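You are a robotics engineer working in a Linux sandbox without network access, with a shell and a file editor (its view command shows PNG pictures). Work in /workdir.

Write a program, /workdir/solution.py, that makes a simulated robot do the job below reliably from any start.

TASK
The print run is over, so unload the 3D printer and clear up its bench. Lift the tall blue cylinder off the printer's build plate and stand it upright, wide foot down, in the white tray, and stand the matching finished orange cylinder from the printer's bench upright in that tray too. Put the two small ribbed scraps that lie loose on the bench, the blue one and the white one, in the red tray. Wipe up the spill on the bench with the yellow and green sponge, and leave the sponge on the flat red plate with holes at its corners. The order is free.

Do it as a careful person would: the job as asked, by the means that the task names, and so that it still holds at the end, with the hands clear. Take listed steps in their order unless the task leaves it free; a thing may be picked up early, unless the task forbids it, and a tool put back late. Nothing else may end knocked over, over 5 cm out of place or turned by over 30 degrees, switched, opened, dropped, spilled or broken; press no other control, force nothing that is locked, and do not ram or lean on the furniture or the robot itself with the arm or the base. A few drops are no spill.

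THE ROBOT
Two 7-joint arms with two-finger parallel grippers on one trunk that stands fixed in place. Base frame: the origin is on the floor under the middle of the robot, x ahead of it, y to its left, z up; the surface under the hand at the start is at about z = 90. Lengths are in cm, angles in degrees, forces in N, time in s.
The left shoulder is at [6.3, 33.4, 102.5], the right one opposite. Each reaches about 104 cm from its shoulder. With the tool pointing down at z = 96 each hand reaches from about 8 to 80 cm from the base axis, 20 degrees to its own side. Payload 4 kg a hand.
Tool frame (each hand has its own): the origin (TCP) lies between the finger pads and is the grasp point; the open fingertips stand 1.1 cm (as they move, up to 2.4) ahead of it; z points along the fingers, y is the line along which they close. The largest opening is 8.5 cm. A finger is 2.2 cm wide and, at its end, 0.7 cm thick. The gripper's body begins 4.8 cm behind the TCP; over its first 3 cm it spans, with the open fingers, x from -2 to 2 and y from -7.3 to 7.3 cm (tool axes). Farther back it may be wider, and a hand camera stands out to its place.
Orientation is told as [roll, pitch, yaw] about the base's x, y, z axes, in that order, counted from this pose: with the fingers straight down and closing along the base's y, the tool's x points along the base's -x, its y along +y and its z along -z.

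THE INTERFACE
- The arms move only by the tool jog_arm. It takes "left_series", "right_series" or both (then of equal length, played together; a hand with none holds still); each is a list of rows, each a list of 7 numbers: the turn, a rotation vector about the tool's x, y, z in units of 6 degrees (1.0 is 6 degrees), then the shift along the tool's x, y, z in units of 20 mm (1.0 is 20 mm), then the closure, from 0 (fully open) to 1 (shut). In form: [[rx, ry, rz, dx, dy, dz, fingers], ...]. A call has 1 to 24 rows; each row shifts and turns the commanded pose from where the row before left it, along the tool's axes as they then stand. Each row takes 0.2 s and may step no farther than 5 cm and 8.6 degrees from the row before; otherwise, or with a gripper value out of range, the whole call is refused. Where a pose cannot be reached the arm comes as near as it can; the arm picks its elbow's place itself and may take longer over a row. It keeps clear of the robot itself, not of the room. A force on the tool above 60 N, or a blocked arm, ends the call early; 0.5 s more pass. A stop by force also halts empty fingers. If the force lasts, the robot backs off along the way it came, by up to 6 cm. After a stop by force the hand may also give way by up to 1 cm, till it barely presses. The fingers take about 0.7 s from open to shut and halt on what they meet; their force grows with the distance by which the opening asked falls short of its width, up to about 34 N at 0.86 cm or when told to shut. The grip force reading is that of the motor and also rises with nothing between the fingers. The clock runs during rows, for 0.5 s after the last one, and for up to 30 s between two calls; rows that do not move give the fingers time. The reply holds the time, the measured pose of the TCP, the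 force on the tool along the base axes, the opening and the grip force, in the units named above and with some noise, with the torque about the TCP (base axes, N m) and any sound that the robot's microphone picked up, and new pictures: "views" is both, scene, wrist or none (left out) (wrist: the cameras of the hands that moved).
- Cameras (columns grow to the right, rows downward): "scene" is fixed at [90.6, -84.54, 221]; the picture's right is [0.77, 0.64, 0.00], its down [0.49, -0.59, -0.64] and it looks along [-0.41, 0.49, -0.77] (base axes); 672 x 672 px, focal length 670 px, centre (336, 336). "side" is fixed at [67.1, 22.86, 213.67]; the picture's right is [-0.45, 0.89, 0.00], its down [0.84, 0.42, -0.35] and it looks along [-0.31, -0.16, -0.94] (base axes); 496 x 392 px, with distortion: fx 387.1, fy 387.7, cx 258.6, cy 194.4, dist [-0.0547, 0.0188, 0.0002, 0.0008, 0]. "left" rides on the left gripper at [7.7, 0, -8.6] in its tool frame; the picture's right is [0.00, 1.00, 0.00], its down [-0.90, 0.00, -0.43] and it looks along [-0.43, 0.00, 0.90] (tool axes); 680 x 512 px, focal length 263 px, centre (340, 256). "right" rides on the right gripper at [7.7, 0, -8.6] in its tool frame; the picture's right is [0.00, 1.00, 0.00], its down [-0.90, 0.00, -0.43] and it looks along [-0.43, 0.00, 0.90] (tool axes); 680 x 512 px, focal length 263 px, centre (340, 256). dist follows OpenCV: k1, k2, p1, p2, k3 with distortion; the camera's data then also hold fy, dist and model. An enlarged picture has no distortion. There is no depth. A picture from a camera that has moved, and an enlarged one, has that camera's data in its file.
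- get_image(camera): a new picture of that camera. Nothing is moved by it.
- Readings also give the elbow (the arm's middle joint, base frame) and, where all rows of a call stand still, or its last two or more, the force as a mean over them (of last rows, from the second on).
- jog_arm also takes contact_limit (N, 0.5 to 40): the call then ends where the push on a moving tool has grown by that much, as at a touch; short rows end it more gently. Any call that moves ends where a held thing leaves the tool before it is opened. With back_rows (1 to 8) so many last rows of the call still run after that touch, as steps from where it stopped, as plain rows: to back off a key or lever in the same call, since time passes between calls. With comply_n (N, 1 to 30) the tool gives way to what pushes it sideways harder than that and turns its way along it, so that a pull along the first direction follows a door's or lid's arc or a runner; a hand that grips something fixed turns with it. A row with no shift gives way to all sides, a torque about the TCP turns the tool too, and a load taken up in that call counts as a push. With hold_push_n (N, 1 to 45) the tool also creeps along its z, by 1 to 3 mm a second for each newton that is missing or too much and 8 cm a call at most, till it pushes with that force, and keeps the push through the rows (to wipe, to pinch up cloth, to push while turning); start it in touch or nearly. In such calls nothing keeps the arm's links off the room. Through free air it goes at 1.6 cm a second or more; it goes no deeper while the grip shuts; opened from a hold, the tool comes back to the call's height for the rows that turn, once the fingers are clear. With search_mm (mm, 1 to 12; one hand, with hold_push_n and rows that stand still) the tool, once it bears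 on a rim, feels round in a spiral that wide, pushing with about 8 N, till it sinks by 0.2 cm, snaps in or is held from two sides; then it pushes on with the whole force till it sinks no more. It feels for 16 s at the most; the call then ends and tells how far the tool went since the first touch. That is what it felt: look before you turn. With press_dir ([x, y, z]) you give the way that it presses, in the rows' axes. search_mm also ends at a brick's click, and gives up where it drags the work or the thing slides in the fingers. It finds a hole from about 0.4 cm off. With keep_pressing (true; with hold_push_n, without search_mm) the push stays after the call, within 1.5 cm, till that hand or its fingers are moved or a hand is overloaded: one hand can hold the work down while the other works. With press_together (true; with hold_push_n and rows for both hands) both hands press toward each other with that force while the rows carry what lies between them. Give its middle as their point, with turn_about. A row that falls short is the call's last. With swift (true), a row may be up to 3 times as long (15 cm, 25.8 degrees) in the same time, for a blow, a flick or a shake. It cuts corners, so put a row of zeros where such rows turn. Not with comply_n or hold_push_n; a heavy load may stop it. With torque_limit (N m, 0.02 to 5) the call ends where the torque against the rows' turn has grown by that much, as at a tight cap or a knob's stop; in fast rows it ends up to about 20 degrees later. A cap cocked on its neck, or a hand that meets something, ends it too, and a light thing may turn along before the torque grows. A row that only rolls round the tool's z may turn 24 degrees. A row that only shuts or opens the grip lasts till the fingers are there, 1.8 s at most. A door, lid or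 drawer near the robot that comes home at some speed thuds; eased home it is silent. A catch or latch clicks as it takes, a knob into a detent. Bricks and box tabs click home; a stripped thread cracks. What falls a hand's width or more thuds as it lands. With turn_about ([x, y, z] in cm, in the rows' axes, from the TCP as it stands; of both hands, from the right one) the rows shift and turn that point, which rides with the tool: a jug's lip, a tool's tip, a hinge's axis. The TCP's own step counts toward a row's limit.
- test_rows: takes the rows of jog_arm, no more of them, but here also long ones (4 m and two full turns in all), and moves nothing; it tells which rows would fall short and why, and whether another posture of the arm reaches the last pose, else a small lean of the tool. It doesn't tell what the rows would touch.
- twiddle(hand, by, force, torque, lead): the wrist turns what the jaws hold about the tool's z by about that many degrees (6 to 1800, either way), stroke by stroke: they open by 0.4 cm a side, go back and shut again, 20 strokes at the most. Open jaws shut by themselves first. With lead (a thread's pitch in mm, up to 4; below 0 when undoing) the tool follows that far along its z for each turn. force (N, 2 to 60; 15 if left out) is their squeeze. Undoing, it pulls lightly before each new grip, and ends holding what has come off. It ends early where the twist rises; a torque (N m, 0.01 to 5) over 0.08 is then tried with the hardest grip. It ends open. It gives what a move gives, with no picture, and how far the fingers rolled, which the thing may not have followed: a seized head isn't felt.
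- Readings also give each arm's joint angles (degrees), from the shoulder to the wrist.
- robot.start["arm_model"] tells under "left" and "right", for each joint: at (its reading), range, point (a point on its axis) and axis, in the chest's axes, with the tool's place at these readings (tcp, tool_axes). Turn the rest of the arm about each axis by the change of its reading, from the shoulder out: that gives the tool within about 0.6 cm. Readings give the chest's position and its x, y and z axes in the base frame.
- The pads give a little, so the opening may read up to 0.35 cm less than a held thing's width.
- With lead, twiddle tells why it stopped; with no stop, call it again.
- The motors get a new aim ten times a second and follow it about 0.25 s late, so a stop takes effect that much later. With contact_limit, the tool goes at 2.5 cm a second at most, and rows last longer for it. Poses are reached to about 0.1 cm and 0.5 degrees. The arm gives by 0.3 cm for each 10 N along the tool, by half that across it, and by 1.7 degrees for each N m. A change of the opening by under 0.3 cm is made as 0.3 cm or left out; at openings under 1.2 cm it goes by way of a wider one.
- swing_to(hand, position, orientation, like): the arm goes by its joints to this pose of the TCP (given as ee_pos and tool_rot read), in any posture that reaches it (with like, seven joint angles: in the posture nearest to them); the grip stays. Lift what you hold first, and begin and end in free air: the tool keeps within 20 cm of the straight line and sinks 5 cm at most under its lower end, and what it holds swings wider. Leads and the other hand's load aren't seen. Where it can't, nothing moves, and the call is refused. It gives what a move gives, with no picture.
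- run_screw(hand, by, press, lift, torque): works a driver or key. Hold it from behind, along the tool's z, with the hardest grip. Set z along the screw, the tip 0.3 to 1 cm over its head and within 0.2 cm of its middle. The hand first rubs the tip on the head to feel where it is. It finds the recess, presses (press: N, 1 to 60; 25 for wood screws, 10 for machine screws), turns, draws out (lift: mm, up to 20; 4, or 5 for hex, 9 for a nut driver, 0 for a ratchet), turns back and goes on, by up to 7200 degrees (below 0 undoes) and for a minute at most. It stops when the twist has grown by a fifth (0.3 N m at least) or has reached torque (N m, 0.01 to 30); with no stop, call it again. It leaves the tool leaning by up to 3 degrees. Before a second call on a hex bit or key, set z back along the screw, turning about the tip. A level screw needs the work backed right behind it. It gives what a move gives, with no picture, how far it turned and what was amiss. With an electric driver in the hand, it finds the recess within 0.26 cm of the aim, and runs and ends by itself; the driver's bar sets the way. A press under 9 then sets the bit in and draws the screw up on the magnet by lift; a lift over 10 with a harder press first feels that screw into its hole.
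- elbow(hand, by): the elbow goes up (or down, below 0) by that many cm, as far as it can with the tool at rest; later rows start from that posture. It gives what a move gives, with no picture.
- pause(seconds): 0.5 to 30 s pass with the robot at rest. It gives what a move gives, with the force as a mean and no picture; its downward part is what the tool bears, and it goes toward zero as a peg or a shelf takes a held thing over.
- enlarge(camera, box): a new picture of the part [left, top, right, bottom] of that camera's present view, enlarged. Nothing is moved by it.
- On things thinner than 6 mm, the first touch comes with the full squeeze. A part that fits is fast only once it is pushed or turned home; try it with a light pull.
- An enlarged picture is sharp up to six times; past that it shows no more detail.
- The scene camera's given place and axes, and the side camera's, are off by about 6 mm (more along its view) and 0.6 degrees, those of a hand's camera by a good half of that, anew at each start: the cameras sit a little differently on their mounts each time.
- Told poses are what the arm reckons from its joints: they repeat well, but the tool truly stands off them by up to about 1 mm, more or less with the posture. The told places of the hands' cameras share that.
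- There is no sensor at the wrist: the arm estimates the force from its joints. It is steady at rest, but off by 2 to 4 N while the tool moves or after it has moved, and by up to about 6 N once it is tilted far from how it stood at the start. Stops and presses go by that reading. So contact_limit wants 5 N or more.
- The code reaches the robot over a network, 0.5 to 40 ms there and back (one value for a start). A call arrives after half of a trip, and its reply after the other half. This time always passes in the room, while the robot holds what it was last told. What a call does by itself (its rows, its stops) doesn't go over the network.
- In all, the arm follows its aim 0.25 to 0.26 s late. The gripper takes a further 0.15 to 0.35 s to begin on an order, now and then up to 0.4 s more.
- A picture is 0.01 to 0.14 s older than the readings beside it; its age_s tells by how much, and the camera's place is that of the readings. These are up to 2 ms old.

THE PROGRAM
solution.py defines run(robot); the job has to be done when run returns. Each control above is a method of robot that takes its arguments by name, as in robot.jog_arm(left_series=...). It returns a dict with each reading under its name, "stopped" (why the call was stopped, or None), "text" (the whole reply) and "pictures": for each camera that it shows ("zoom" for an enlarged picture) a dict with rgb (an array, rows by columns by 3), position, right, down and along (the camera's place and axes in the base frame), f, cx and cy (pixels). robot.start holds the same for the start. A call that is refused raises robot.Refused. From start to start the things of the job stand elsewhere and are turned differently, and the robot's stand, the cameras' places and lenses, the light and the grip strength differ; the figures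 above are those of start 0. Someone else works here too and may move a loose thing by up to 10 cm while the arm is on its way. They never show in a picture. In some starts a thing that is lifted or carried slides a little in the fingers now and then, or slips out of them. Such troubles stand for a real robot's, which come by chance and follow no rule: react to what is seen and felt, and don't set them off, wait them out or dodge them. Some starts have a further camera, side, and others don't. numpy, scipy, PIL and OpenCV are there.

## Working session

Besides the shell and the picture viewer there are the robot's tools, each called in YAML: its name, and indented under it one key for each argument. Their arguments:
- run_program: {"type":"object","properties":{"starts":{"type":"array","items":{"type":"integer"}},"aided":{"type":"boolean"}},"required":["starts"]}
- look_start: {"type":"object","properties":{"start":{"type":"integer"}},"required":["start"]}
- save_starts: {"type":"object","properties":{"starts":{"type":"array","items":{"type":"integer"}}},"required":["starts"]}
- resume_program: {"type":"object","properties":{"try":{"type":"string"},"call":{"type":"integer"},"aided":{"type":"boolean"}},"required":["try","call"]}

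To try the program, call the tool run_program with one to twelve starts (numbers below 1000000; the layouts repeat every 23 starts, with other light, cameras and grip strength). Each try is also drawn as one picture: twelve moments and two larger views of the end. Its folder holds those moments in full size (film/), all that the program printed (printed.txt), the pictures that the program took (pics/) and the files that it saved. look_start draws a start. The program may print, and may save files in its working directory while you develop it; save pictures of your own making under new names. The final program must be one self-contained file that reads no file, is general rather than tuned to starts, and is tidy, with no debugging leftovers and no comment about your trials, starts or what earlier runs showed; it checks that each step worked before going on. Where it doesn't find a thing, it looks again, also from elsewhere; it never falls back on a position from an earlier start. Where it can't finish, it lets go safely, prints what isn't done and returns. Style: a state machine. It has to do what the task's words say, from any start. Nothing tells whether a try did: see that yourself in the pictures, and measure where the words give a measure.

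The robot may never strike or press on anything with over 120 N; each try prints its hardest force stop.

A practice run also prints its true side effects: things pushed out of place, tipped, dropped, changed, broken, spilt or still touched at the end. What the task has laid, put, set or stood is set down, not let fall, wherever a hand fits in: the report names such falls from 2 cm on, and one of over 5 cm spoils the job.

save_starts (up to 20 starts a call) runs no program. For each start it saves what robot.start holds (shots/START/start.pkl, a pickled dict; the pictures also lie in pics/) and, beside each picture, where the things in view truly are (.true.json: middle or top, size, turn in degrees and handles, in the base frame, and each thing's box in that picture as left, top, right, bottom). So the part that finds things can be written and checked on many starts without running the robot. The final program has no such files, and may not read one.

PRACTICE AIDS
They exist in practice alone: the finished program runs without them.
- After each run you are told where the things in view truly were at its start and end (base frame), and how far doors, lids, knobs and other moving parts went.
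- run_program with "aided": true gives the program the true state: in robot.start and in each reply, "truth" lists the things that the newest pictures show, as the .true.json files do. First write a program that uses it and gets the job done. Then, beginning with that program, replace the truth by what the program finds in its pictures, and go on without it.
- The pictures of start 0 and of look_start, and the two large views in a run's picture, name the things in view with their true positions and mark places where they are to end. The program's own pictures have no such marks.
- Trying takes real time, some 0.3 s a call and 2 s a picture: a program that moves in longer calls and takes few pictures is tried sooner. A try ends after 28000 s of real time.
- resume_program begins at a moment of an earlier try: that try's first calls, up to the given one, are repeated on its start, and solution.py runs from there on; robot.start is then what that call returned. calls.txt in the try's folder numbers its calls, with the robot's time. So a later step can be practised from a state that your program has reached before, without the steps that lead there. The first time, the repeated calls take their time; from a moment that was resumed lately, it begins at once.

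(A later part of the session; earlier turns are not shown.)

run_program:
  starts: [312,313,314,315,316,317,318,319,320,321,322,323]

```text
start 312: the program ran to its end; ended at 315 s after 218 calls; force stops 0; side effects: none; picture: runs/039_start312/film.png
truly, at the start (base frame, cm): blue cylinder middle [83.3, 7.7, 106.1], turned -92.0 degrees; finished parts tray top [44.8, -16.2, 90.3], turned -12.0 degrees; printed cylinder middle [31.2, -46.1, 96.8], turned -176.0 degrees; support scrap middle [44.0, -1.2, 90.5], turned 123.0 degrees; scrap tray middle [46.1, 12.7, 91.7], turned -171.0 degrees; support scrap middle [43.5, -41.2, 90.5], turned -60.0 degrees; sponge middle [29.7, 44.0, 91.6]; printed base plate middle [44.0, 31.0, 90.9], turned -90.0 degrees; support scrap middle [41.5, 15.4, 90.9], turned -61.0 degrees; finished parts tray middle [44.8, -16.2, 91.5], turned -12.0 degrees; printer print button middle [61.9, -17.1, 105.2], slid to -0.0 (shut 0.0, open 0.2); printer heat button middle [61.9, -20.3, 105.2], slid to -0.0 (shut 0.0, open 0.2); cable chain middle [65.5, 13.7, 122.9], slid to 0.0 (shut 0.0, open 5.2); printer purge button middle [61.9, -23.5, 105.2], slid to -0.0 (shut 0.0, open 0.2); printer home button middle [61.9, -17.1, 102.4], slid to -0.0 (shut 0.0, open 0.2); support scrap middle [47.2, 9.0, 90.9], turned -107.0 degrees
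truly, at the end (base frame, cm): blue cylinder middle [38.8, -14.8, 97.2], turned -92.0 degrees; finished parts tray top [44.8, -16.2, 90.3], turned -12.0 degrees; printed cylinder middle [49.9, -17.4, 97.2], turned -126.0 degrees; support scrap middle [49.8, 13.2, 90.9], turned 110.0 degrees; scrap tray middle [46.1, 12.7, 91.7], turned -171.0 degrees; support scrap middle [44.9, 13.5, 90.9], turned -20.0 degrees; sponge middle [44.1, 31.0, 93.4]; printed base plate middle [44.0, 31.0, 90.9], turned -90.0 degrees
truly, parts that move: printer print button slides from 0 (shut) to 2 (open) mm: -0 at the start, -0 to -0 on the way, -0 at the end; printer heat button slides from 0 (shut) to 2 (open) mm: -0 at the start, -0 to -0 on the way, -0 at the end; cable chain slides from 0 (shut) to 52 (open) mm: 0 at the start, 0 to 0 on the way, 0 at the end; printer purge button slides from 0 (shut) to 2 (open) mm: -0 at the start, -0 to -0 on the way, -0 at the end; printer home button slides from 0 (shut) to 2 (open) mm: -0 at the start, -0 to -0 on the way, -0 at the end; printer bed out button slides from 0 (shut) to 2 (open) mm: -0 at the start, -0 to -0 on the way, -0 at the end; printer gantry slides from 0 (shut) to 162 (open) mm: 0 at the start, 0 to 0 on the way, 0 at the end; print head slides from 0 (shut) to 100 (open) mm: 0 at the start, 0 to 0 on the way, 0 at the end
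The job is done.

start 313: the program ran to its end; ended at 352 s after 247 calls; force stops 0; side effects: none; picture: runs/039_start313/film.png
truly, at the start (base frame, cm): blue cylinder middle [78.3, 12.7, 106.1], turned -92.0 degrees; finished parts tray top [24.1, -7.2, 90.3], turned -67.0 degrees; printed cylinder middle [17.7, -47.9, 96.8], turned -172.0 degrees; support scrap middle [51.3, -6.0, 90.5], turned 101.0 degrees; scrap tray middle [39.2, 18.9, 91.7], turned 87.0 degrees; support scrap middle [27.1, -41.3, 90.5], turned -33.0 degrees; sponge middle [27.5, 49.0, 91.6]; printed base plate middle [35.9, 34.3, 90.9], turned 11.0 degrees; printer print button middle [56.9, -12.1, 105.2], slid to -0.0 (shut 0.0, open 0.2); printer heat button middle [56.9, -15.3, 105.2], slid to -0.0 (shut 0.0, open 0.2); cable chain middle [60.5, 18.7, 122.9], slid to 0.0 (shut 0.0, open 5.2); printer purge button middle [56.9, -18.5, 105.2], slid to -0.0 (shut 0.0, open 0.2); printer home button middle [56.9, -12.1, 102.4], slid to -0.0 (shut 0.0, open 0.2); printer bed out button middle [56.9, -15.3, 102.4], slid to -0.0 (shut 0.0, open 0.2); printer stop button middle [56.9, -18.5, 102.4], slid to -0.0 (shut 0.0, open 0.2); printer unload button middle [56.9, -12.1, 99.7], slid to -0.0 (shut 0.0, open 0.2)
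truly, at the end (base frame, cm): blue cylinder middle [27.8, -12.2, 97.2], turned -144.0 degrees; finished parts tray top [24.1, -7.2, 90.3], turned -67.0 degrees; printed cylinder middle [21.8, -2.0, 97.2], turned -72.0 degrees; support scrap middle [44.1, 20.5, 90.9], turned -30.0 degrees; scrap tray middle [39.3, 18.7, 91.7], turned 87.0 degrees; support scrap middle [38.7, 18.8, 90.9], turned 21.0 degrees; sponge middle [35.8, 34.1, 93.4]; printed base plate middle [35.9, 34.3, 90.9], turned 11.0 degrees; open glue pot middle [47.0, 43.5, 90.9], turned -90.0 degrees; sanding block middle [50.5, 69.0, 91.5], turned -32.0 degrees
truly, parts that move: printer print button slides from 0 (shut) to 2 (open) mm: -0 at the start, -0 to -0 on the way, -0 at the end; printer heat button slides from 0 (shut) to 2 (open) mm: -0 at the start, -0 to -0 on the way, -0 at the end; cable chain slides from 0 (shut) to 52 (open) mm: 0 at the start, 0 to 0 on the way, 0 at the end; printer purge button slides from 0 (shut) to 2 (open) mm: -0 at the start, -0 to -0 on the way, -0 at the end; printer home button slides from 0 (shut) to 2 (open) mm: -0 at the start, -0 to -0 on the way, -0 at the end; printer bed out button slides from 0 (shut) to 2 (open) mm: -0 at the start, -0 to -0 on the way, -0 at the end; printer stop button slides from 0 (shut) to 2 (open) mm: -0 at the start, -0 to -0 on the way, -0 at the end; printer unload button slides from 0 (shut) to 2 (open) mm: -0 at the start, -0 to -0 on the way, -0 at the end
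set_down (blue scrap): stopped in row 10 (left hand): the held thing l
reach (blue scrap): there is no clear way to grasp it
reach (blue scrap): there is no clear way to grasp it
reach (blue scrap): there is no clear way to grasp it
The job is done.

start 314: the program ran to its end; ended at 472 s after 290 calls; force stops 0; side effects: none; picture: runs/039_start314/film.png
truly, at the start (base frame, cm): blue cylinder middle [88.3, 12.7, 106.1], turned -92.0 degrees; finished parts tray top [39.5, -11.8, 90.3], turned 155.0 degrees; printed cylinder middle [38.6, -48.5, 96.8], turned -79.0 degrees; support scrap middle [65.6, -4.1, 90.5], turned -101.0 degrees; scrap tray middle [48.0, 27.0, 91.7], turned 94.0 degrees; support scrap middle [53.5, -37.9, 90.5], turned 53.0 degrees; sponge middle [31.3, 46.9, 91.6]; printed base plate middle [51.0, 55.7, 90.9], turned 22.0 degrees; open glue pot middle [57.0, 43.5, 90.9], turned -90.0 degrees; memory stick middle [60.0, -29.2, 93.0], turned -90.0 degrees; memory stick middle [60.0, -25.8, 93.0], turned -90.0 degrees; support scrap middle [51.1, 31.3, 90.9], turned -156.0 degrees; stick rack middle [60.0, -27.5, 90.7], turned -90.0 degrees; sanding block middle [60.5, 69.0, 91.5], turned -32.0 degrees; printer purge button middle [66.9, -18.5, 105.2], slid to -0.0 (shut 0.0, open 0.2); support scrap middle [44.2, 26.2, 90.9], turned 158.0 degrees
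truly, at the end (base frame, cm): blue cylinder middle [34.2, -8.6, 97.2], turned -132.0 degrees; finished parts tray top [39.5, -11.8, 90.3], turned 155.0 degrees; printed cylinder middle [44.5, -13.9, 97.2], turned -29.0 degrees; support scrap middle [66.3, -4.0, 90.5], turned -97.0 degrees; scrap tray middle [48.0, 27.0, 91.7], turned 94.0 degrees; support scrap middle [49.2, 25.7, 90.9], turned 100.0 degrees; sponge middle [50.5, 55.8, 93.4]; printed base plate middle [51.0, 55.7, 90.9], turned 22.0 degrees
truly, parts that move: printer purge button slides from 0 (shut) to 2 (open) mm: -0 at the start, -0 to -0 on the way, -0 at the end; printer heat button slides from 0 (shut) to 2 (open) mm: -0 at the start, -0 to -0 on the way, -0 at the end; printer print button slides from 0 (shut) to 2 (open) mm: -0 at the start, -0 to -0 on the way, -0 at the end; printer home button slides from 0 (shut) to 2 (open) mm: -0 at the start, -0 to -0 on the way, -0 at the end; cable chain slides from 0 (shut) to 52 (open) mm: 0 at the start, 0 to 0 on the way, 0 at the end; printer gantry slides from 0 (shut) to 162 (open) mm: 0 at the start, 0 to 0 on the way, 0 at the end; printer power switch turns from -12 (shut) to 12 (open) degrees: 12 at the start, 12 to 12 on the way, 12 at the end; printer bed out button slides from 0 (shut) to 2 (open) mm: -0 at the start, -0 to -0 on the way, -0 at the end
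draw_out (blue scrap): the arm fell short
draw_out (blue scrap): there is no clear way to grasp it or to draw it
draw_out (blue scrap): the arm fell short
reach (blue scrap): there is no clear way to grasp it
reach (blue scrap): there is no clear way to grasp it
reach (blue scrap): there is no clear way to grasp it
reach (blue scrap): there is no clear way to grasp it
reach (blue scrap): there is no clear way to grasp it
reach (blue scrap): there is no clear way to grasp it
Not done: the blue scrap is not in the red tray.

start 315: the program ran to its end; ended at 300 s after 208 calls; force stops 0; side effects: none; picture: runs/039_start315/film.png
truly, at the start (base frame, cm): blue cylinder middle [88.3, 7.7, 106.1], turned -92.0 degrees; finished parts tray top [31.7, -16.9, 90.3], turned -90.0 degrees; printed cylinder middle [50.6, -32.4, 96.8], turned 166.0 degrees; support scrap middle [48.8, 0.6, 90.5], turned 93.0 degrees; scrap tray middle [50.1, 15.6, 91.7], turned -61.0 degrees; support scrap middle [52.6, -45.8, 90.5], turned 41.0 degrees; sponge middle [31.7, 31.1, 91.6]; printed base plate middle [45.5, 32.5, 90.9], turned -19.0 degrees; finished parts tray middle [31.7, -16.9, 91.5], turned -90.0 degrees; support scrap middle [49.2, 10.4, 90.9], turned 49.0 degrees; support scrap middle [53.2, 17.9, 90.9], turned 3.0 degrees; printer print button middle [66.9, -17.1, 105.2], slid to -0.0 (shut 0.0, open 0.2); printer heat button middle [66.9, -20.3, 105.2], slid to -0.0 (shut 0.0, open 0.2); printer purge button middle [66.9, -23.5, 105.2], slid to -0.0 (shut 0.0, open 0.2); printer home button middle [66.9, -17.1, 102.4], slid to -0.0 (shut 0.0, open 0.2); cable chain middle [70.5, 13.7, 122.9], slid to 0.0 (shut 0.0, open 5.2)
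truly, at the end (base frame, cm): blue cylinder middle [33.3, -22.1, 97.2], turned -155.0 degrees; finished parts tray top [31.7, -16.9, 90.3], turned -90.0 degrees; printed cylinder middle [31.6, -11.6, 97.2], turned -154.0 degrees; support scrap middle [52.7, 12.8, 90.9], turned 140.0 degrees; scrap tray middle [50.1, 15.6, 91.7], turned -61.0 degrees; support scrap middle [49.1, 15.0, 90.9], turned 80.0 degrees; sponge middle [45.5, 32.5, 93.4]; printed base plate middle [45.5, 32.5, 90.9], turned -19.0 degrees
truly, parts that move: printer print button slides from 0 (shut) to 2 (open) mm: -0 at the start, -0 to -0 on the way, -0 at the end; printer heat button slides from 0 (shut) to 2 (open) mm: -0 at the start, -0 to -0 on the way, -0 at the end; printer purge button slides from 0 (shut) to 2 (open) mm: -0 at the start, -0 to -0 on the way, -0 at the end; printer home button slides from 0 (shut) to 2 (open) mm: -0 at the start, -0 to -0 on the way, -0 at the end; cable chain slides from 0 (shut) to 52 (open) mm: 0 at the start, 0 to 0 on the way, 0 at the end; printer gantry slides from 0 (shut) to 162 (open) mm: 0 at the start, 0 to 0 on the way, 0 at the end; printer power switch turns from -12 (shut) to 12 (open) degrees: 12 at the start, 12 to 12 on the way, 12 at the end; print head slides from 0 (shut) to 100 (open) mm: 0 at the start, 0 to 0 on the way, 0 at the end
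The job is done.

start 316: the program ran to its end; ended at 368 s after 250 calls; force stops 0; side effects: none; picture: runs/039_start316/film.png
truly, at the start (base frame, cm): blue cylinder middle [83.3, 17.7, 106.1], turned -92.0 degrees; finished parts tray top [30.3, -4.7, 90.3], turned 138.0 degrees; printed cylinder middle [22.6, -38.6, 96.8], turned -96.0 degrees; support scrap middle [61.3, 7.1, 90.5], turned 140.0 degrees; scrap tray middle [43.7, 22.8, 91.7], turned 7.0 degrees; support scrap middle [29.0, -21.8, 90.5], turned 34.0 degrees; sponge middle [26.4, 45.9, 91.6]; printed base plate middle [42.7, 37.9, 90.9], turned 26.0 degrees; printer print button middle [61.9, -7.1, 105.2], slid to -0.0 (shut 0.0, open 0.2); printer heat button middle [61.9, -10.3, 105.2], slid to -0.0 (shut 0.0, open 0.2); printer purge button middle [61.9, -13.5, 105.2], slid to -0.0 (shut 0.0, open 0.2); finished parts tray middle [30.3, -4.7, 91.5], turned 138.0 degrees; printer home button middle [61.9, -7.1, 102.4], slid to -0.0 (shut 0.0, open 0.2); printer bed out button middle [61.9, -10.3, 102.4], slid to -0.0 (shut 0.0, open 0.2); printer stop button middle [61.9, -13.5, 102.4], slid to -0.0 (shut 0.0, open 0.2); printer unload button middle [61.9, -7.1, 99.7], slid to -0.0 (shut 0.0, open 0.2)
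truly, at the end (base frame, cm): blue cylinder middle [26.6, -1.3, 97.2], turned -134.0 degrees; printed cylinder middle [34.4, -8.8, 97.2], turned -46.0 degrees; support scrap middle [46.0, 24.3, 90.9], turned 120.0 degrees; scrap tray middle [43.7, 22.8, 91.7], turned 7.0 degrees; support scrap middle [41.7, 20.0, 90.9], turned 80.0 degrees; sponge middle [42.9, 37.9, 93.4]; printed base plate middle [42.7, 37.9, 90.9], turned 26.0 degrees
truly, parts that move: printer print button slides from 0 (shut) to 2 (open) mm: -0 at the start, -0 to -0 on the way, -0 at the end; printer heat button slides from 0 (shut) to 2 (open) mm: -0 at the start, -0 to -0 on the way, -0 at the end; printer purge button slides from 0 (shut) to 2 (open) mm: -0 at the start, -0 to -0 on the way, -0 at the end; printer home button slides from 0 (shut) to 2 (open) mm: -0 at the start, -0 to -0 on the way, -0 at the end; printer bed out button slides from 0 (shut) to 2 (open) mm: -0 at the start, -0 to -0 on the way, -0 at the end; printer stop button slides from 0 (shut) to 2 (open) mm: -0 at the start, -0 to -0 on the way, -0 at the end; printer unload button slides from 0 (shut) to 2 (open) mm: -0 at the start, -0 to -0 on the way, -0 at the end; cable chain slides from 0 (shut) to 52 (open) mm: 0 at the start, 0 to 0 on the way, 0 at the end
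The job is done.

start 317: the program ran to its end; ended at 351 s after 241 calls; force stops 0; side effects: none; picture: runs/039_start317/film.png
truly, at the start (base frame, cm): blue cylinder middle [78.3, 7.7, 106.1], turned -92.0 degrees; finished parts tray top [23.2, -10.9, 90.3], turned -72.0 degrees; printed cylinder middle [31.6, -48.3, 96.8], turned 66.0 degrees; support scrap middle [48.0, -8.1, 90.5], turned -151.0 degrees; scrap tray middle [40.8, 16.1, 91.7], turned 170.0 degrees; support scrap middle [19.0, -52.0, 90.5], turned -117.0 degrees; sponge middle [19.0, 36.9, 91.6]; printed base plate middle [34.8, 52.8, 90.9], turned 79.0 degrees; printer print button middle [56.9, -17.1, 105.2], slid to -0.0 (shut 0.0, open 0.2); printer heat button middle [56.9, -20.3, 105.2], slid to -0.0 (shut 0.0, open 0.2); printer purge button middle [56.9, -23.5, 105.2], slid to -0.0 (shut 0.0, open 0.2); cable chain middle [60.5, 13.7, 122.9], slid to 0.0 (shut 0.0, open 5.2); printer home button middle [56.9, -17.1, 102.4], slid to -0.0 (shut 0.0, open 0.2); printer bed out button middle [56.9, -20.3, 102.4], slid to -0.0 (shut 0.0, open 0.2); support scrap middle [37.3, 20.1, 90.9], turned -80.0 degrees; printer stop button middle [56.9, -23.5, 102.4], slid to -0.0 (shut 0.0, open 0.2)
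truly, at the end (base frame, cm): blue cylinder middle [26.2, -15.7, 97.2], turned -157.0 degrees; finished parts tray top [23.2, -10.9, 90.3], turned -72.0 degrees; printed cylinder middle [21.7, -5.5, 97.2], turned 156.0 degrees; support scrap middle [45.0, 15.9, 91.1], turned -23.0 degrees; scrap tray middle [40.8, 16.1, 91.7], turned 170.0 degrees; support scrap middle [39.7, 17.6, 90.9], turned 0.0 degrees; sponge middle [35.0, 52.8, 93.4]; printed base plate middle [34.8, 52.8, 90.9], turned 79.0 degrees; sanding block middle [50.5, 64.0, 91.5], turned -32.0 degrees
truly, parts that move: printer print button slides from 0 (shut) to 2 (open) mm: -0 at the start, -0 to -0 on the way, -0 at the end; printer heat button slides from 0 (shut) to 2 (open) mm: -0 at the start, -0 to -0 on the way, -0 at the end; printer purge button slides from 0 (shut) to 2 (open) mm: -0 at the start, -0 to -0 on the way, -0 at the end; cable chain slides from 0 (shut) to 52 (open) mm: 0 at the start, 0 to 0 on the way, 0 at the end; printer home button slides from 0 (shut) to 2 (open) mm: -0 at the start, -0 to -0 on the way, -0 at the end; printer bed out button slides from 0 (shut) to 2 (open) mm: -0 at the start, -0 to -0 on the way, -0 at the end; printer stop button slides from 0 (shut) to 2 (open) mm: -0 at the start, -0 to -0 on the way, -0 at the end; printer gantry slides from 0 (shut) to 162 (open) mm: 0 at the start, 0 to 0 on the way, 0 at the end
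carry (blue scrap): stopped in row 8 (right hand): the held thing left
The job is done.

start 318: the program ran to its end; ended at 397 s after 337 calls; force stops 0; side effects: none; picture: runs/039_start318/film.png
truly, at the start (base frame, cm): blue cylinder middle [78.3, -37.3, 106.1], turned -92.0 degrees; finished parts tray top [25.8, -58.5, 90.3], turned 153.0 degrees; printed cylinder middle [18.0, -85.0, 96.8], turned -161.0 degrees; support scrap middle [54.7, -60.1, 90.5], turned -74.0 degrees; scrap tray middle [40.9, -32.6, 91.7], turned -20.0 degrees; support scrap middle [37.3, -96.3, 90.5], turned -129.0 degrees; sponge middle [24.7, -4.2, 91.6]; printed base plate middle [36.0, -11.8, 90.9], turned 92.0 degrees; cable chain middle [60.5, -31.3, 122.9], slid to 0.0 (shut 0.0, open 5.2); printer gantry middle [67.3, -38.6, 121.9], slid to 0.0 (shut 0.0, open 16.2); support scrap middle [43.6, -37.2, 90.9], turned 90.0 degrees; printer print button middle [56.9, -62.1, 105.2], slid to -0.0 (shut 0.0, open 0.2); open glue pot middle [47.0, -6.5, 90.9], turned -90.0 degrees; foam glue dabber middle [51.5, -12.5, 92.5]; printer home button middle [56.9, -62.1, 102.4], slid to -0.0 (shut 0.0, open 0.2); print head middle [71.2, -41.5, 122.2], slid to 0.0 (shut 0.0, open 10.0)
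truly, at the end (base frame, cm): blue cylinder middle [31.3, -59.6, 97.2], turned 168.0 degrees; finished parts tray top [25.8, -58.5, 90.3], turned 153.0 degrees; printed cylinder middle [31.8, -44.1, 96.8], turned -136.0 degrees; support scrap middle [38.0, -33.6, 90.9], turned -42.0 degrees; scrap tray middle [40.9, -32.6, 91.7], turned -20.0 degrees; support scrap middle [42.1, -32.8, 90.9], turned -41.0 degrees; sponge middle [36.0, -11.7, 93.4]; printed base plate middle [36.0, -11.8, 90.9], turned 92.0 degrees; finished parts tray middle [25.8, -58.5, 91.5], turned 153.0 degrees; printer print button middle [56.9, -62.1, 105.2], slid to -0.0 (shut 0.0, open 0.2); printer heat button middle [56.9, -65.3, 105.2], slid to -0.0 (shut 0.0, open 0.2); printer purge button middle [56.9, -68.5, 105.2], slid to -0.0 (shut 0.0, open 0.2); printer home button middle [56.9, -62.1, 102.4], slid to -0.0 (shut 0.0, open 0.2); printer bed out button middle [56.9, -65.3, 102.4], slid to -0.0 (shut 0.0, open 0.2); printer stop button middle [56.9, -68.5, 102.4], slid to -0.0 (shut 0.0, open 0.2); printer unload button middle [56.9, -62.1, 99.7], slid to -0.0 (shut 0.0, open 0.2)
truly, parts that move: cable chain slides from 0 (shut) to 52 (open) mm: 0 at the start, 0 to 0 on the way, 0 at the end; printer gantry slides from 0 (shut) to 162 (open) mm: 0 at the start, 0 to 0 on the way, 0 at the end; printer print button slides from 0 (shut) to 2 (open) mm: -0 at the start, -0 to -0 on the way, -0 at the end; printer home button slides from 0 (shut) to 2 (open) mm: -0 at the start, -0 to -0 on the way, -0 at the end; print head slides from 0 (shut) to 100 (open) mm: 0 at the start, 0 to 0 on the way, 0 at the end; printer heat button slides from 0 (shut) to 2 (open) mm: -0 at the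 start, -0 to -0 on the way, -0 at the end; parts scale tare button slides from 0 (shut) to 2 (open) mm: -0 at the start, -0 to -0 on the way, -0 at the end; printer purge button slides from 0 (shut) to 2 (open) mm: -0 at the start, -0 to -0 on the way, -0 at the end
Not done: the orange cylinder is not in the white tray.

start 319: the program ran to its end; ended at 338 s after 219 calls; force stops 0; side effects: none; picture: runs/039_start319/film.png
truly, at the start (base frame, cm): blue cylinder middle [78.3, 12.7, 106.1], turned -92.0 degrees; finished parts tray top [34.7, -9.3, 90.3], turned -177.0 degrees; printed cylinder middle [36.7, -31.2, 96.8], turned 60.0 degrees; support scrap middle [53.5, -0.4, 90.5], turned 167.0 degrees; scrap tray middle [40.7, 13.9, 91.7], turned -167.0 degrees; support scrap middle [30.8, -43.6, 90.5], turned 135.0 degrees; sponge middle [21.8, 40.0, 91.6]; printed base plate middle [36.2, 38.4, 90.9], turned -80.0 degrees; printer print button middle [56.9, -12.1, 105.2], slid to -0.0 (shut 0.0, open 0.2); printer heat button middle [56.9, -15.3, 105.2], slid to -0.0 (shut 0.0, open 0.2); printer home button middle [56.9, -12.1, 102.4], slid to -0.0 (shut 0.0, open 0.2); printer purge button middle [56.9, -18.5, 105.2], slid to -0.0 (shut 0.0, open 0.2); cable chain middle [60.5, 18.7, 122.9], slid to 0.0 (shut 0.0, open 5.2); printer bed out button middle [56.9, -15.3, 102.4], slid to -0.0 (shut 0.0, open 0.2); printer unload button middle [56.9, -12.1, 99.7], slid to -0.0 (shut 0.0, open 0.2); printer stop button middle [56.9, -18.5, 102.4], slid to -0.0 (shut 0.0, open 0.2)
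truly, at the end (base frame, cm): blue cylinder middle [39.4, -9.0, 97.2], turned -82.0 degrees; finished parts tray top [34.7, -9.3, 90.3], turned -177.0 degrees; printed cylinder middle [29.6, -10.0, 97.2], turned 99.0 degrees; support scrap middle [44.1, 15.7, 90.9], turned -159.0 degrees; scrap tray middle [40.7, 13.9, 91.7], turned -167.0 degrees; support scrap middle [40.7, 13.5, 90.9], turned -149.0 degrees; sponge middle [36.4, 38.5, 93.4]; printed base plate middle [36.2, 38.4, 90.9], turned -80.0 degrees; open glue pot middle [47.0, 43.5, 90.9], turned -90.0 degrees; sanding block middle [50.5, 69.0, 91.5], turned -32.0 degrees
truly, parts that move: printer print button slides from 0 (shut) to 2 (open) mm: -0 at the start, -0 to -0 on the way, -0 at the end; printer heat button slides from 0 (shut) to 2 (open) mm: -0 at the start, -0 to -0 on the way, -0 at the end; printer home button slides from 0 (shut) to 2 (open) mm: -0 at the start, -0 to -0 on the way, -0 at the end; printer purge button slides from 0 (shut) to 2 (open) mm: -0 at the start, -0 to -0 on the way, -0 at the end; cable chain slides from 0 (shut) to 52 (open) mm: 0 at the start, 0 to 0 on the way, 0 at the end; printer bed out button slides from 0 (shut) to 2 (open) mm: -0 at the start, -0 to -0 on the way, -0 at the end; printer unload button slides from 0 (shut) to 2 (open) mm: -0 at the start, -0 to -0 on the way, -0 at the end; printer stop button slides from 0 (shut) to 2 (open) mm: -0 at the start, -0 to -0 on the way, -0 at the end
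The job is done.

start 320: the program ran to its end; ended at 343 s after 232 calls; force stops 0; side effects: none; picture: runs/039_start320/film.png
truly, at the start (base frame, cm): blue cylinder middle [88.3, 7.7, 106.1], turned -92.0 degrees; finished parts tray top [38.4, -15.1, 90.3], turned -172.0 degrees; printed cylinder middle [49.7, -42.3, 96.8], turned -145.0 degrees; support scrap middle [60.7, -13.9, 90.5], turned 30.0 degrees; scrap tray middle [51.9, 8.9, 91.7], turned 1.0 degrees; support scrap middle [50.7, -27.9, 90.5], turned 154.0 degrees; sponge middle [29.3, 28.8, 91.6]; printed base plate middle [44.6, 28.3, 90.9], turned -81.0 degrees; finished parts tray middle [38.4, -15.1, 91.5], turned -172.0 degrees; support scrap middle [51.3, 12.7, 90.9], turned 65.0 degrees; cable chain middle [70.5, 13.7, 122.9], slid to 0.0 (shut 0.0, open 5.2); printer print button middle [66.9, -17.1, 105.2], slid to -0.0 (shut 0.0, open 0.2); support scrap middle [56.1, 5.6, 90.9], turned 111.0 degrees; printer heat button middle [66.9, -20.3, 105.2], slid to -0.0 (shut 0.0, open 0.2); printer purge button middle [66.9, -23.5, 105.2], slid to -0.0 (shut 0.0, open 0.2); printer home button middle [66.9, -17.1, 102.4], slid to -0.0 (shut 0.0, open 0.2)
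truly, at the end (base frame, cm): blue cylinder middle [43.5, -13.9, 97.2], turned -102.0 degrees; finished parts tray top [38.4, -15.1, 90.3], turned -172.0 degrees; printed cylinder middle [33.1, -15.9, 97.2], turned -94.0 degrees; support scrap middle [48.5, 7.8, 90.9], turned 69.0 degrees; scrap tray middle [51.9, 8.9, 91.7], turned 1.0 degrees; support scrap middle [51.9, 7.6, 90.9], turned 140.0 degrees; sponge middle [44.5, 28.3, 93.4]; printed base plate middle [44.6, 28.3, 90.9], turned -81.0 degrees
truly, parts that move: cable chain slides from 0 (shut) to 52 (open) mm: 0 at the start, 0 to 0 on the way, 0 at the end; printer print button slides from 0 (shut) to 2 (open) mm: -0 at the start, -0 to -0 on the way, -0 at the end; printer heat button slides from 0 (shut) to 2 (open) mm: -0 at the start, -0 to -0 on the way, -0 at the end; printer purge button slides from 0 (shut) to 2 (open) mm: -0 at the start, -0 to -0 on the way, -0 at the end; printer home button slides from 0 (shut) to 2 (open) mm: -0 at the start, -0 to -0 on the way, -0 at the end; printer bed out button slides from 0 (shut) to 2 (open) mm: -0 at the start, -0 to -0 on the way, -0 at the end; printer stop button slides from 0 (shut) to 2 (open) mm: -0 at the start, -0 to -0 on the way, -0 at the end; printer unload button slides from 0 (shut) to 2 (open) mm: -0 at the start, -0 to -0 on the way, -0 at the end
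grip (blue scrap): the fingers closed to 0.0 cm
The job is done.

start 321: the program ran to its end; ended at 322 s after 209 calls; force stops 0; side effects: none; picture: runs/039_start321/film.png
truly, at the start (base frame, cm): blue cylinder middle [78.3, 7.7, 106.1], turned -92.0 degrees; finished parts tray top [34.8, -13.7, 90.3], turned 0.0 degrees; printed cylinder middle [32.0, -50.1, 96.8], turned 97.0 degrees; support scrap middle [50.7, -21.0, 90.5], turned -136.0 degrees; scrap tray middle [40.0, 12.0, 91.7], turned -90.0 degrees; support scrap middle [23.8, -59.5, 90.5], turned -127.0 degrees; sponge middle [23.5, 33.2, 91.6]; printed base plate middle [30.7, 51.2, 90.9], turned -125.0 degrees; cable chain middle [60.5, 13.7, 122.9], slid to 0.0 (shut 0.0, open 5.2); printer heat button middle [56.9, -20.3, 105.2], slid to -0.0 (shut 0.0, open 0.2); printer print button middle [56.9, -17.1, 105.2], slid to -0.0 (shut 0.0, open 0.2); printer purge button middle [56.9, -23.5, 105.2], slid to -0.0 (shut 0.0, open 0.2); support scrap middle [36.6, 7.9, 90.9], turned 20.0 degrees; finished parts tray middle [34.8, -13.7, 91.5], turned 0.0 degrees; support scrap middle [43.9, 12.5, 90.9], turned -26.0 degrees; printer bed out button middle [56.9, -20.3, 102.4], slid to -0.0 (shut 0.0, open 0.2)
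truly, at the end (base frame, cm): blue cylinder middle [40.4, -13.1, 97.2], turned -112.0 degrees; finished parts tray top [34.8, -13.7, 90.3], turned 0.0 degrees; printed cylinder middle [29.2, -13.6, 97.2], turned 168.0 degrees; support scrap middle [40.9, 7.8, 90.9], turned 174.0 degrees; scrap tray middle [40.0, 12.0, 91.7], turned -90.0 degrees; support scrap middle [38.7, 13.0, 90.9], turned 0.0 degrees; sponge middle [30.6, 50.8, 93.4]; printed base plate middle [30.7, 51.2, 90.9], turned -125.0 degrees; sanding block middle [50.5, 64.0, 91.5], turned -32.0 degrees
truly, parts that move: cable chain slides from 0 (shut) to 52 (open) mm: 0 at the start, 0 to 0 on the way, 0 at the end; printer heat button slides from 0 (shut) to 2 (open) mm: -0 at the start, -0 to -0 on the way, -0 at the end; printer print button slides from 0 (shut) to 2 (open) mm: -0 at the start, -0 to -0 on the way, -0 at the end; printer purge button slides from 0 (shut) to 2 (open) mm: -0 at the start, -0 to -0 on the way, -0 at the end; printer bed out button slides from 0 (shut) to 2 (open) mm: -0 at the start, -0 to -0 on the way, -0 at the end; printer home button slides from 0 (shut) to 2 (open) mm: -0 at the start, -0 to -0 on the way, -0 at the end; printer stop button slides from 0 (shut) to 2 (open) mm: -0 at the start, -0 to -0 on the way, -0 at the end; printer load button slides from 0 (shut) to 2 (open) mm: -0 at the start, -0 to -0 on the way, -0 at the end
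The job is done.

start 322: the program ran to its end; ended at 340 s after 218 calls; force stops 0; side effects: none; picture: runs/039_start322/film.png
truly, at the start (base frame, cm): blue cylinder middle [78.3, 2.7, 106.1], turned -92.0 degrees; finished parts tray top [25.1, -17.7, 90.3], turned 103.0 degrees; printed cylinder middle [20.2, -58.3, 96.8], turned 55.0 degrees; support scrap middle [46.0, -19.8, 90.5], turned 108.0 degrees; scrap tray middle [42.4, 14.5, 91.7], turned -9.0 degrees; support scrap middle [33.9, -52.3, 90.5], turned 146.0 degrees; sponge middle [23.3, 24.7, 91.6]; printed base plate middle [35.1, 44.5, 90.9], turned -138.0 degrees; printer print button middle [56.9, -22.1, 105.2], slid to -0.0 (shut 0.0, open 0.2); printer heat button middle [56.9, -25.3, 105.2], slid to -0.0 (shut 0.0, open 0.2); printer purge button middle [56.9, -28.5, 105.2], slid to -0.0 (shut 0.0, open 0.2); printer home button middle [56.9, -22.1, 102.4], slid to -0.0 (shut 0.0, open 0.2); sanding block middle [50.5, 59.0, 91.5], turned -32.0 degrees; printer bed out button middle [56.9, -25.3, 102.4], slid to -0.0 (shut 0.0, open 0.2); printer stop button middle [56.9, -28.5, 102.4], slid to -0.0 (shut 0.0, open 0.2); finished parts tray middle [25.1, -17.7, 91.5], turned 103.0 degrees
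truly, at the end (base frame, cm): blue cylinder middle [25.7, -22.7, 97.2], turned -162.0 degrees; finished parts tray top [25.1, -17.7, 90.3], turned 103.0 degrees; printed cylinder middle [23.9, -12.1, 97.2], turned 155.0 degrees; support scrap middle [39.0, 15.0, 90.9], turned 160.0 degrees; scrap tray middle [42.4, 14.5, 91.7], turned -9.0 degrees; support scrap middle [42.4, 14.3, 90.9], turned -120.0 degrees; sponge middle [35.1, 44.4, 93.4]; printed base plate middle [35.1, 44.5, 90.9], turned -138.0 degrees; sanding block middle [50.5, 59.0, 91.5], turned -32.0 degrees
truly, parts that move: printer print button slides from 0 (shut) to 2 (open) mm: -0 at the start, -0 to -0 on the way, -0 at the end; printer heat button slides from 0 (shut) to 2 (open) mm: -0 at the start, -0 to -0 on the way, -0 at the end; printer purge button slides from 0 (shut) to 2 (open) mm: -0 at the start, -0 to -0 on the way, -0 at the end; printer home button slides from 0 (shut) to 2 (open) mm: -0 at the start, -0 to -0 on the way, -0 at the end; printer bed out button slides from 0 (shut) to 2 (open) mm: -0 at the start, -0 to -0 on the way, -0 at the end; printer stop button slides from 0 (shut) to 2 (open) mm: -0 at the start, -0 to -0 on the way, -0 at the end; cable chain slides from 0 (shut) to 52 (open) mm: 0 at the start, 0 to 0 on the way, 0 at the end; printer unload button slides from 0 (shut) to 2 (open) mm: -0 at the start, -0 to -0 on the way, -0 at the end
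The job is done.

start 323: the program ran to its end; ended at 284 s after 207 calls; force stops 0; side effects: none; picture: runs/039_start323/film.png
truly, at the start (base frame, cm): blue cylinder middle [83.3, 2.7, 106.1], turned -92.0 degrees; finished parts tray top [32.5, -16.3, 90.3], turned 131.0 degrees; printed cylinder middle [35.2, -48.6, 96.8], turned -73.0 degrees; support scrap middle [56.0, -11.7, 90.5], turned 65.0 degrees; scrap tray middle [45.0, 7.0, 91.7], turned -90.0 degrees; support scrap middle [26.5, -35.9, 90.5], turned -110.0 degrees; sponge middle [27.1, 20.7, 91.6]; printed base plate middle [46.7, 24.5, 90.9], turned -177.0 degrees; finished parts tray middle [32.5, -16.3, 91.5], turned 131.0 degrees; cable chain middle [65.5, 8.7, 122.9], slid to 0.0 (shut 0.0, open 5.2); support scrap middle [41.6, 2.9, 90.9], turned 20.0 degrees; support scrap middle [48.9, 7.5, 90.9], turned -26.0 degrees; printer print button middle [61.9, -22.1, 105.2], slid to -0.0 (shut 0.0, open 0.2); printer heat button middle [61.9, -25.3, 105.2], slid to -0.0 (shut 0.0, open 0.2); printer home button middle [61.9, -22.1, 102.4], slid to -0.0 (shut 0.0, open 0.2); printer purge button middle [61.9, -28.5, 105.2], slid to -0.0 (shut 0.0, open 0.2)
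truly, at the end (base frame, cm): blue cylinder middle [35.8, -19.5, 97.2], turned -142.0 degrees; finished parts tray top [32.5, -16.3, 90.3], turned 131.0 degrees; printed cylinder middle [28.9, -12.0, 97.2], turned 1.0 degrees; support scrap middle [46.4, 2.9, 90.9], turned 10.0 degrees; scrap tray middle [45.0, 7.0, 91.7], turned -90.0 degrees; support scrap middle [45.1, 7.1, 90.9], turned -60.0 degrees; sponge middle [46.6, 24.6, 93.4]; printed base plate middle [46.7, 24.5, 90.9], turned -177.0 degrees
truly, parts that move: cable chain slides from 0 (shut) to 52 (open) mm: 0 at the start, 0 to 0 on the way, 0 at the end; printer print button slides from 0 (shut) to 2 (open) mm: -0 at the start, -0 to -0 on the way, -0 at the end; printer heat button slides from 0 (shut) to 2 (open) mm: -0 at the start, -0 to -0 on the way, -0 at the end; printer home button slides from 0 (shut) to 2 (open) mm: -0 at the start, -0 to -0 on the way, -0 at the end; printer purge button slides from 0 (shut) to 2 (open) mm: -0 at the start, -0 to -0 on the way, -0 at the end; printer bed out button slides from 0 (shut) to 2 (open) mm: -0 at the start, -0 to -0 on the way, -0 at the end; printer unload button slides from 0 (shut) to 2 (open) mm: -0 at the start, -0 to -0 on the way, -0 at the end; printer stop button slides from 0 (shut) to 2 (open) mm: -0 at the start, -0 to -0 on the way, -0 at the end
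The job is done.
```

```bash
cd /workdir && grep -v "UNTWIST\|clutter\|litter" runs/039_start314/log.txt | awk '/== FIND blue scrap/{f=1} f' | cut -c1-250 | head -60; echo; grep -B12 -A12 "fell short" runs/033_start224/log.txt | grep -v "UNTWIST\|clutter\|litter" | cut -c1-250 | head -40
```

```text
== FIND blue scrap call 59 cpu 5
 look 062_left [50, 29, 117, 45, 0, -1] w 8.51 j [7, 19, 4, 62, -2, 99, 137]
  find red tray [47.85 26.86 90.  ] yaw 94 | [(0.94)]
 look 065_left [57, -1, 108, 196, 14, -5] w 8.51 j [46, 32, 22, 59, -9, 76, -8]
  find blue scrap [65.59 -3.86 90.  ] yaw 70 area 4.0 | [[((2.9), ([66., -4.]), 4.0)]]
== REACH blue scrap call 65 cpu 5
== DRAW_OUT blue scrap call 65 cpu 7
  fingers 0 0.0 z 124.05
  stop row 10 (right hand): the force on the tool changed by as much as [64.43 -3.86 93.08] w 0.0
  feel left 0.12 [64.43 -3.86 93.08]
!! SETBACK the arm fell short
PRINT draw_out (blue scrap): the arm fell short
== RECOVER blue scrap call 75 cpu 8
== CHOOSE blue scrap call 78 cpu 8
== FIND blue scrap call 78 cpu 8
 look 084_left [44, 27, 117, 190, 0, 0] w 8.51 j [38, 12, 39, 74, -7, 97, -1]
  find red tray [48.05 27.34 90.  ] yaw 94 | [(0.95)]
 look 087_left [57, -4, 108, 221, 15, 0] w 8.51 j [54, 38, 32, 50, -12, 83, -30]
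  find blue scrap [66.31 -3.67 90.  ] yaw 90 area 4.0 | [[((2.6), ([66., -4.]), 4.0)]]
== REACH blue scrap call 87 cpu 9
== DRAW_OUT blue scrap call 87 cpu 11
!! SETBACK there is no clear way to grasp it or to draw it out
PRINT draw_out (blue scrap): there is no clear way to grasp it or to draw it out
== RECOVER blue scrap call 87 cpu 17
== CHOOSE blue scrap call 89 cpu 17
== FIND blue scrap call 89 cpu 17
 look 092_left [46, 25, 117, 232, 0, 0] w 8.51 j [42, 14, 44, 71, -10, 98, -41]
  find red tray [47.86 27.36 90.  ] yaw 94 | [(0.94)]
 look 095_left [56, -1, 107, 234, 21, -14] w 8.51 j [56, 25, 36, 79, -20, 56, -39]
  find blue scrap [66.09 -3.56 90.  ] yaw 67 area 4.0 | [[((2.7), ([66., -4.]), 4.0)]]
== REACH blue scrap call 95 cpu 18
== DRAW_OUT blue scrap call 95 cpu 19
  fingers 0 0.0 z 123.82
  feel left 0.19 [64.6  -3.6  93.22]
!! SETBACK the arm fell short
PRINT draw_out (blue scrap): the arm fell short
== RECOVER blue scrap call 104 cpu 21
== CHOOSE blue scrap call 107 cpu 21
== FIND sponge call 107 cpu 21
 look 112_left [30, 17, 112, 235, 0, 0] w 8.51 j [28, -3, -5, 96, 0, 87, -54]
  find spill [33.72 18.32 90.  ] yaw 0 area 46.7 | []
 look 115_left [50, 52, 114, 237, 0, 0] w 8.51 j [-8, 25, 28, 59, -12, 98, -48]
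  find red plate [50.72 55.88 90.  ] yaw 22 | [(0.98)]
 look 118_left [31, 43, 113, 239, 0, 0] w 8.51 j [3, -8, 22, 97, 3, 90, -62]
  find sponge [30.93 47.09 90.  ] yaw 169 | [(0.94)]
== REACH sponge call 118 cpu 21
  fingers 8.5 8.51 z 113.34
  grasp left [ 30.93  47.09  93.   141.     0.     0.  ] open 8.5 room 3.0 0.4s
== GRIP sponge call 120 cpu 22
 look 121_left [31, 47, 102, 141, 0, 0] w 8.51 j [5, -2, 35, 113, 1, 69, 40]
  find sponge [31.14 47.11 90.  ] yaw 169 | [(0.92)]
  feel left 0.08 [31.2  47.05 93.  ]
  fingers 4.9 5.09 z 93.15
  INWARD [31.14 47.11 94.5 ] [34.97 47.11 94.5 ]
 look 129_left [35, 47, 102, 144, 0, 0] w 5.04 j [8, 4, 37, 108, -2, 69, 40]
  in hand (array([0.41, 0.  , 0.22]), array([-0., -1.,  0.])) [0.86, 0.95]
== WIPE sponge call 129 cpu 22
  stop row 10 (left hand): the force on the tool changed by as much as  [34.95 23.81 93.29] w 5.09
  feel left 0.63 [34.95 23.81 93.29]
  stroke [34.94 23.86 93.36] [31.7  11.78 93.36]

== CHOOSE white scrap call 79 cpu 6
== FIND blue scrap call 79 cpu 6
 look 082_left [46, 25, 117, 52, 0, 1] w 8.52 j [17, 14, 7, 69, -1, 98, 130]
  find red tray [43.69 22.7  90.  ] yaw 7 | [(0.94)]
 look 085_left [53, 7, 109, 42, 35, 0] w 8.52 j [38, 13, -4, 94, 31, 50, 123]
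  find blue scrap [61.25  6.97 90.  ] yaw 144 area 5.5 | [[((2.6), ([61.,  7.]), 5.5)]]
== REACH blue scrap call 85 cpu 7
== DRAW_OUT blue scrap call 85 cpu 9
  fingers 0 0.0 z 108.87
  stop row 10 (left hand): the force on the tool changed by as much as  [60.07  6.73 93.26] w 0.0
  feel left 0.42 [60.07  6.73 93.26]
!! SETBACK the arm fell short
PRINT draw_out (blue scrap): the arm fell short
== RECOVER blue scrap call 92 cpu 11
== CHOOSE blue scrap call 95 cpu 11
== FIND blue scrap call 95 cpu 11
 look 098_left [42, 25, 117, 133, 0, 0] w 0.0 j [25, 7, 16, 77, -2, 96, 51]
  find red tray [43.83 22.66 90.  ] yaw 7 | [(0.94)]
 look 101_left [54, 6, 109, 124, 23, 14] w 0.0 j [48, 26, 8, 70, 23, 77, 55]
  find blue scrap [55.27  5.09 90.  ] yaw 148 area 4.3 | [[((3.2), ([55.,  5.]), 4.3)]]
 look 104_left [51, 13, 108, 139, 7, -13] w 0.0 j [24, 17, 9, 82, -14, 71, 47]
  find blue scrap [55.38  5.25 90.  ] yaw 147 area 4.0 | [[((3.0), ([55.,  5.]), 4.0)]]
== REACH blue scrap call 104 cpu 11
  fingers 4.19 4.24 z 108.3
```

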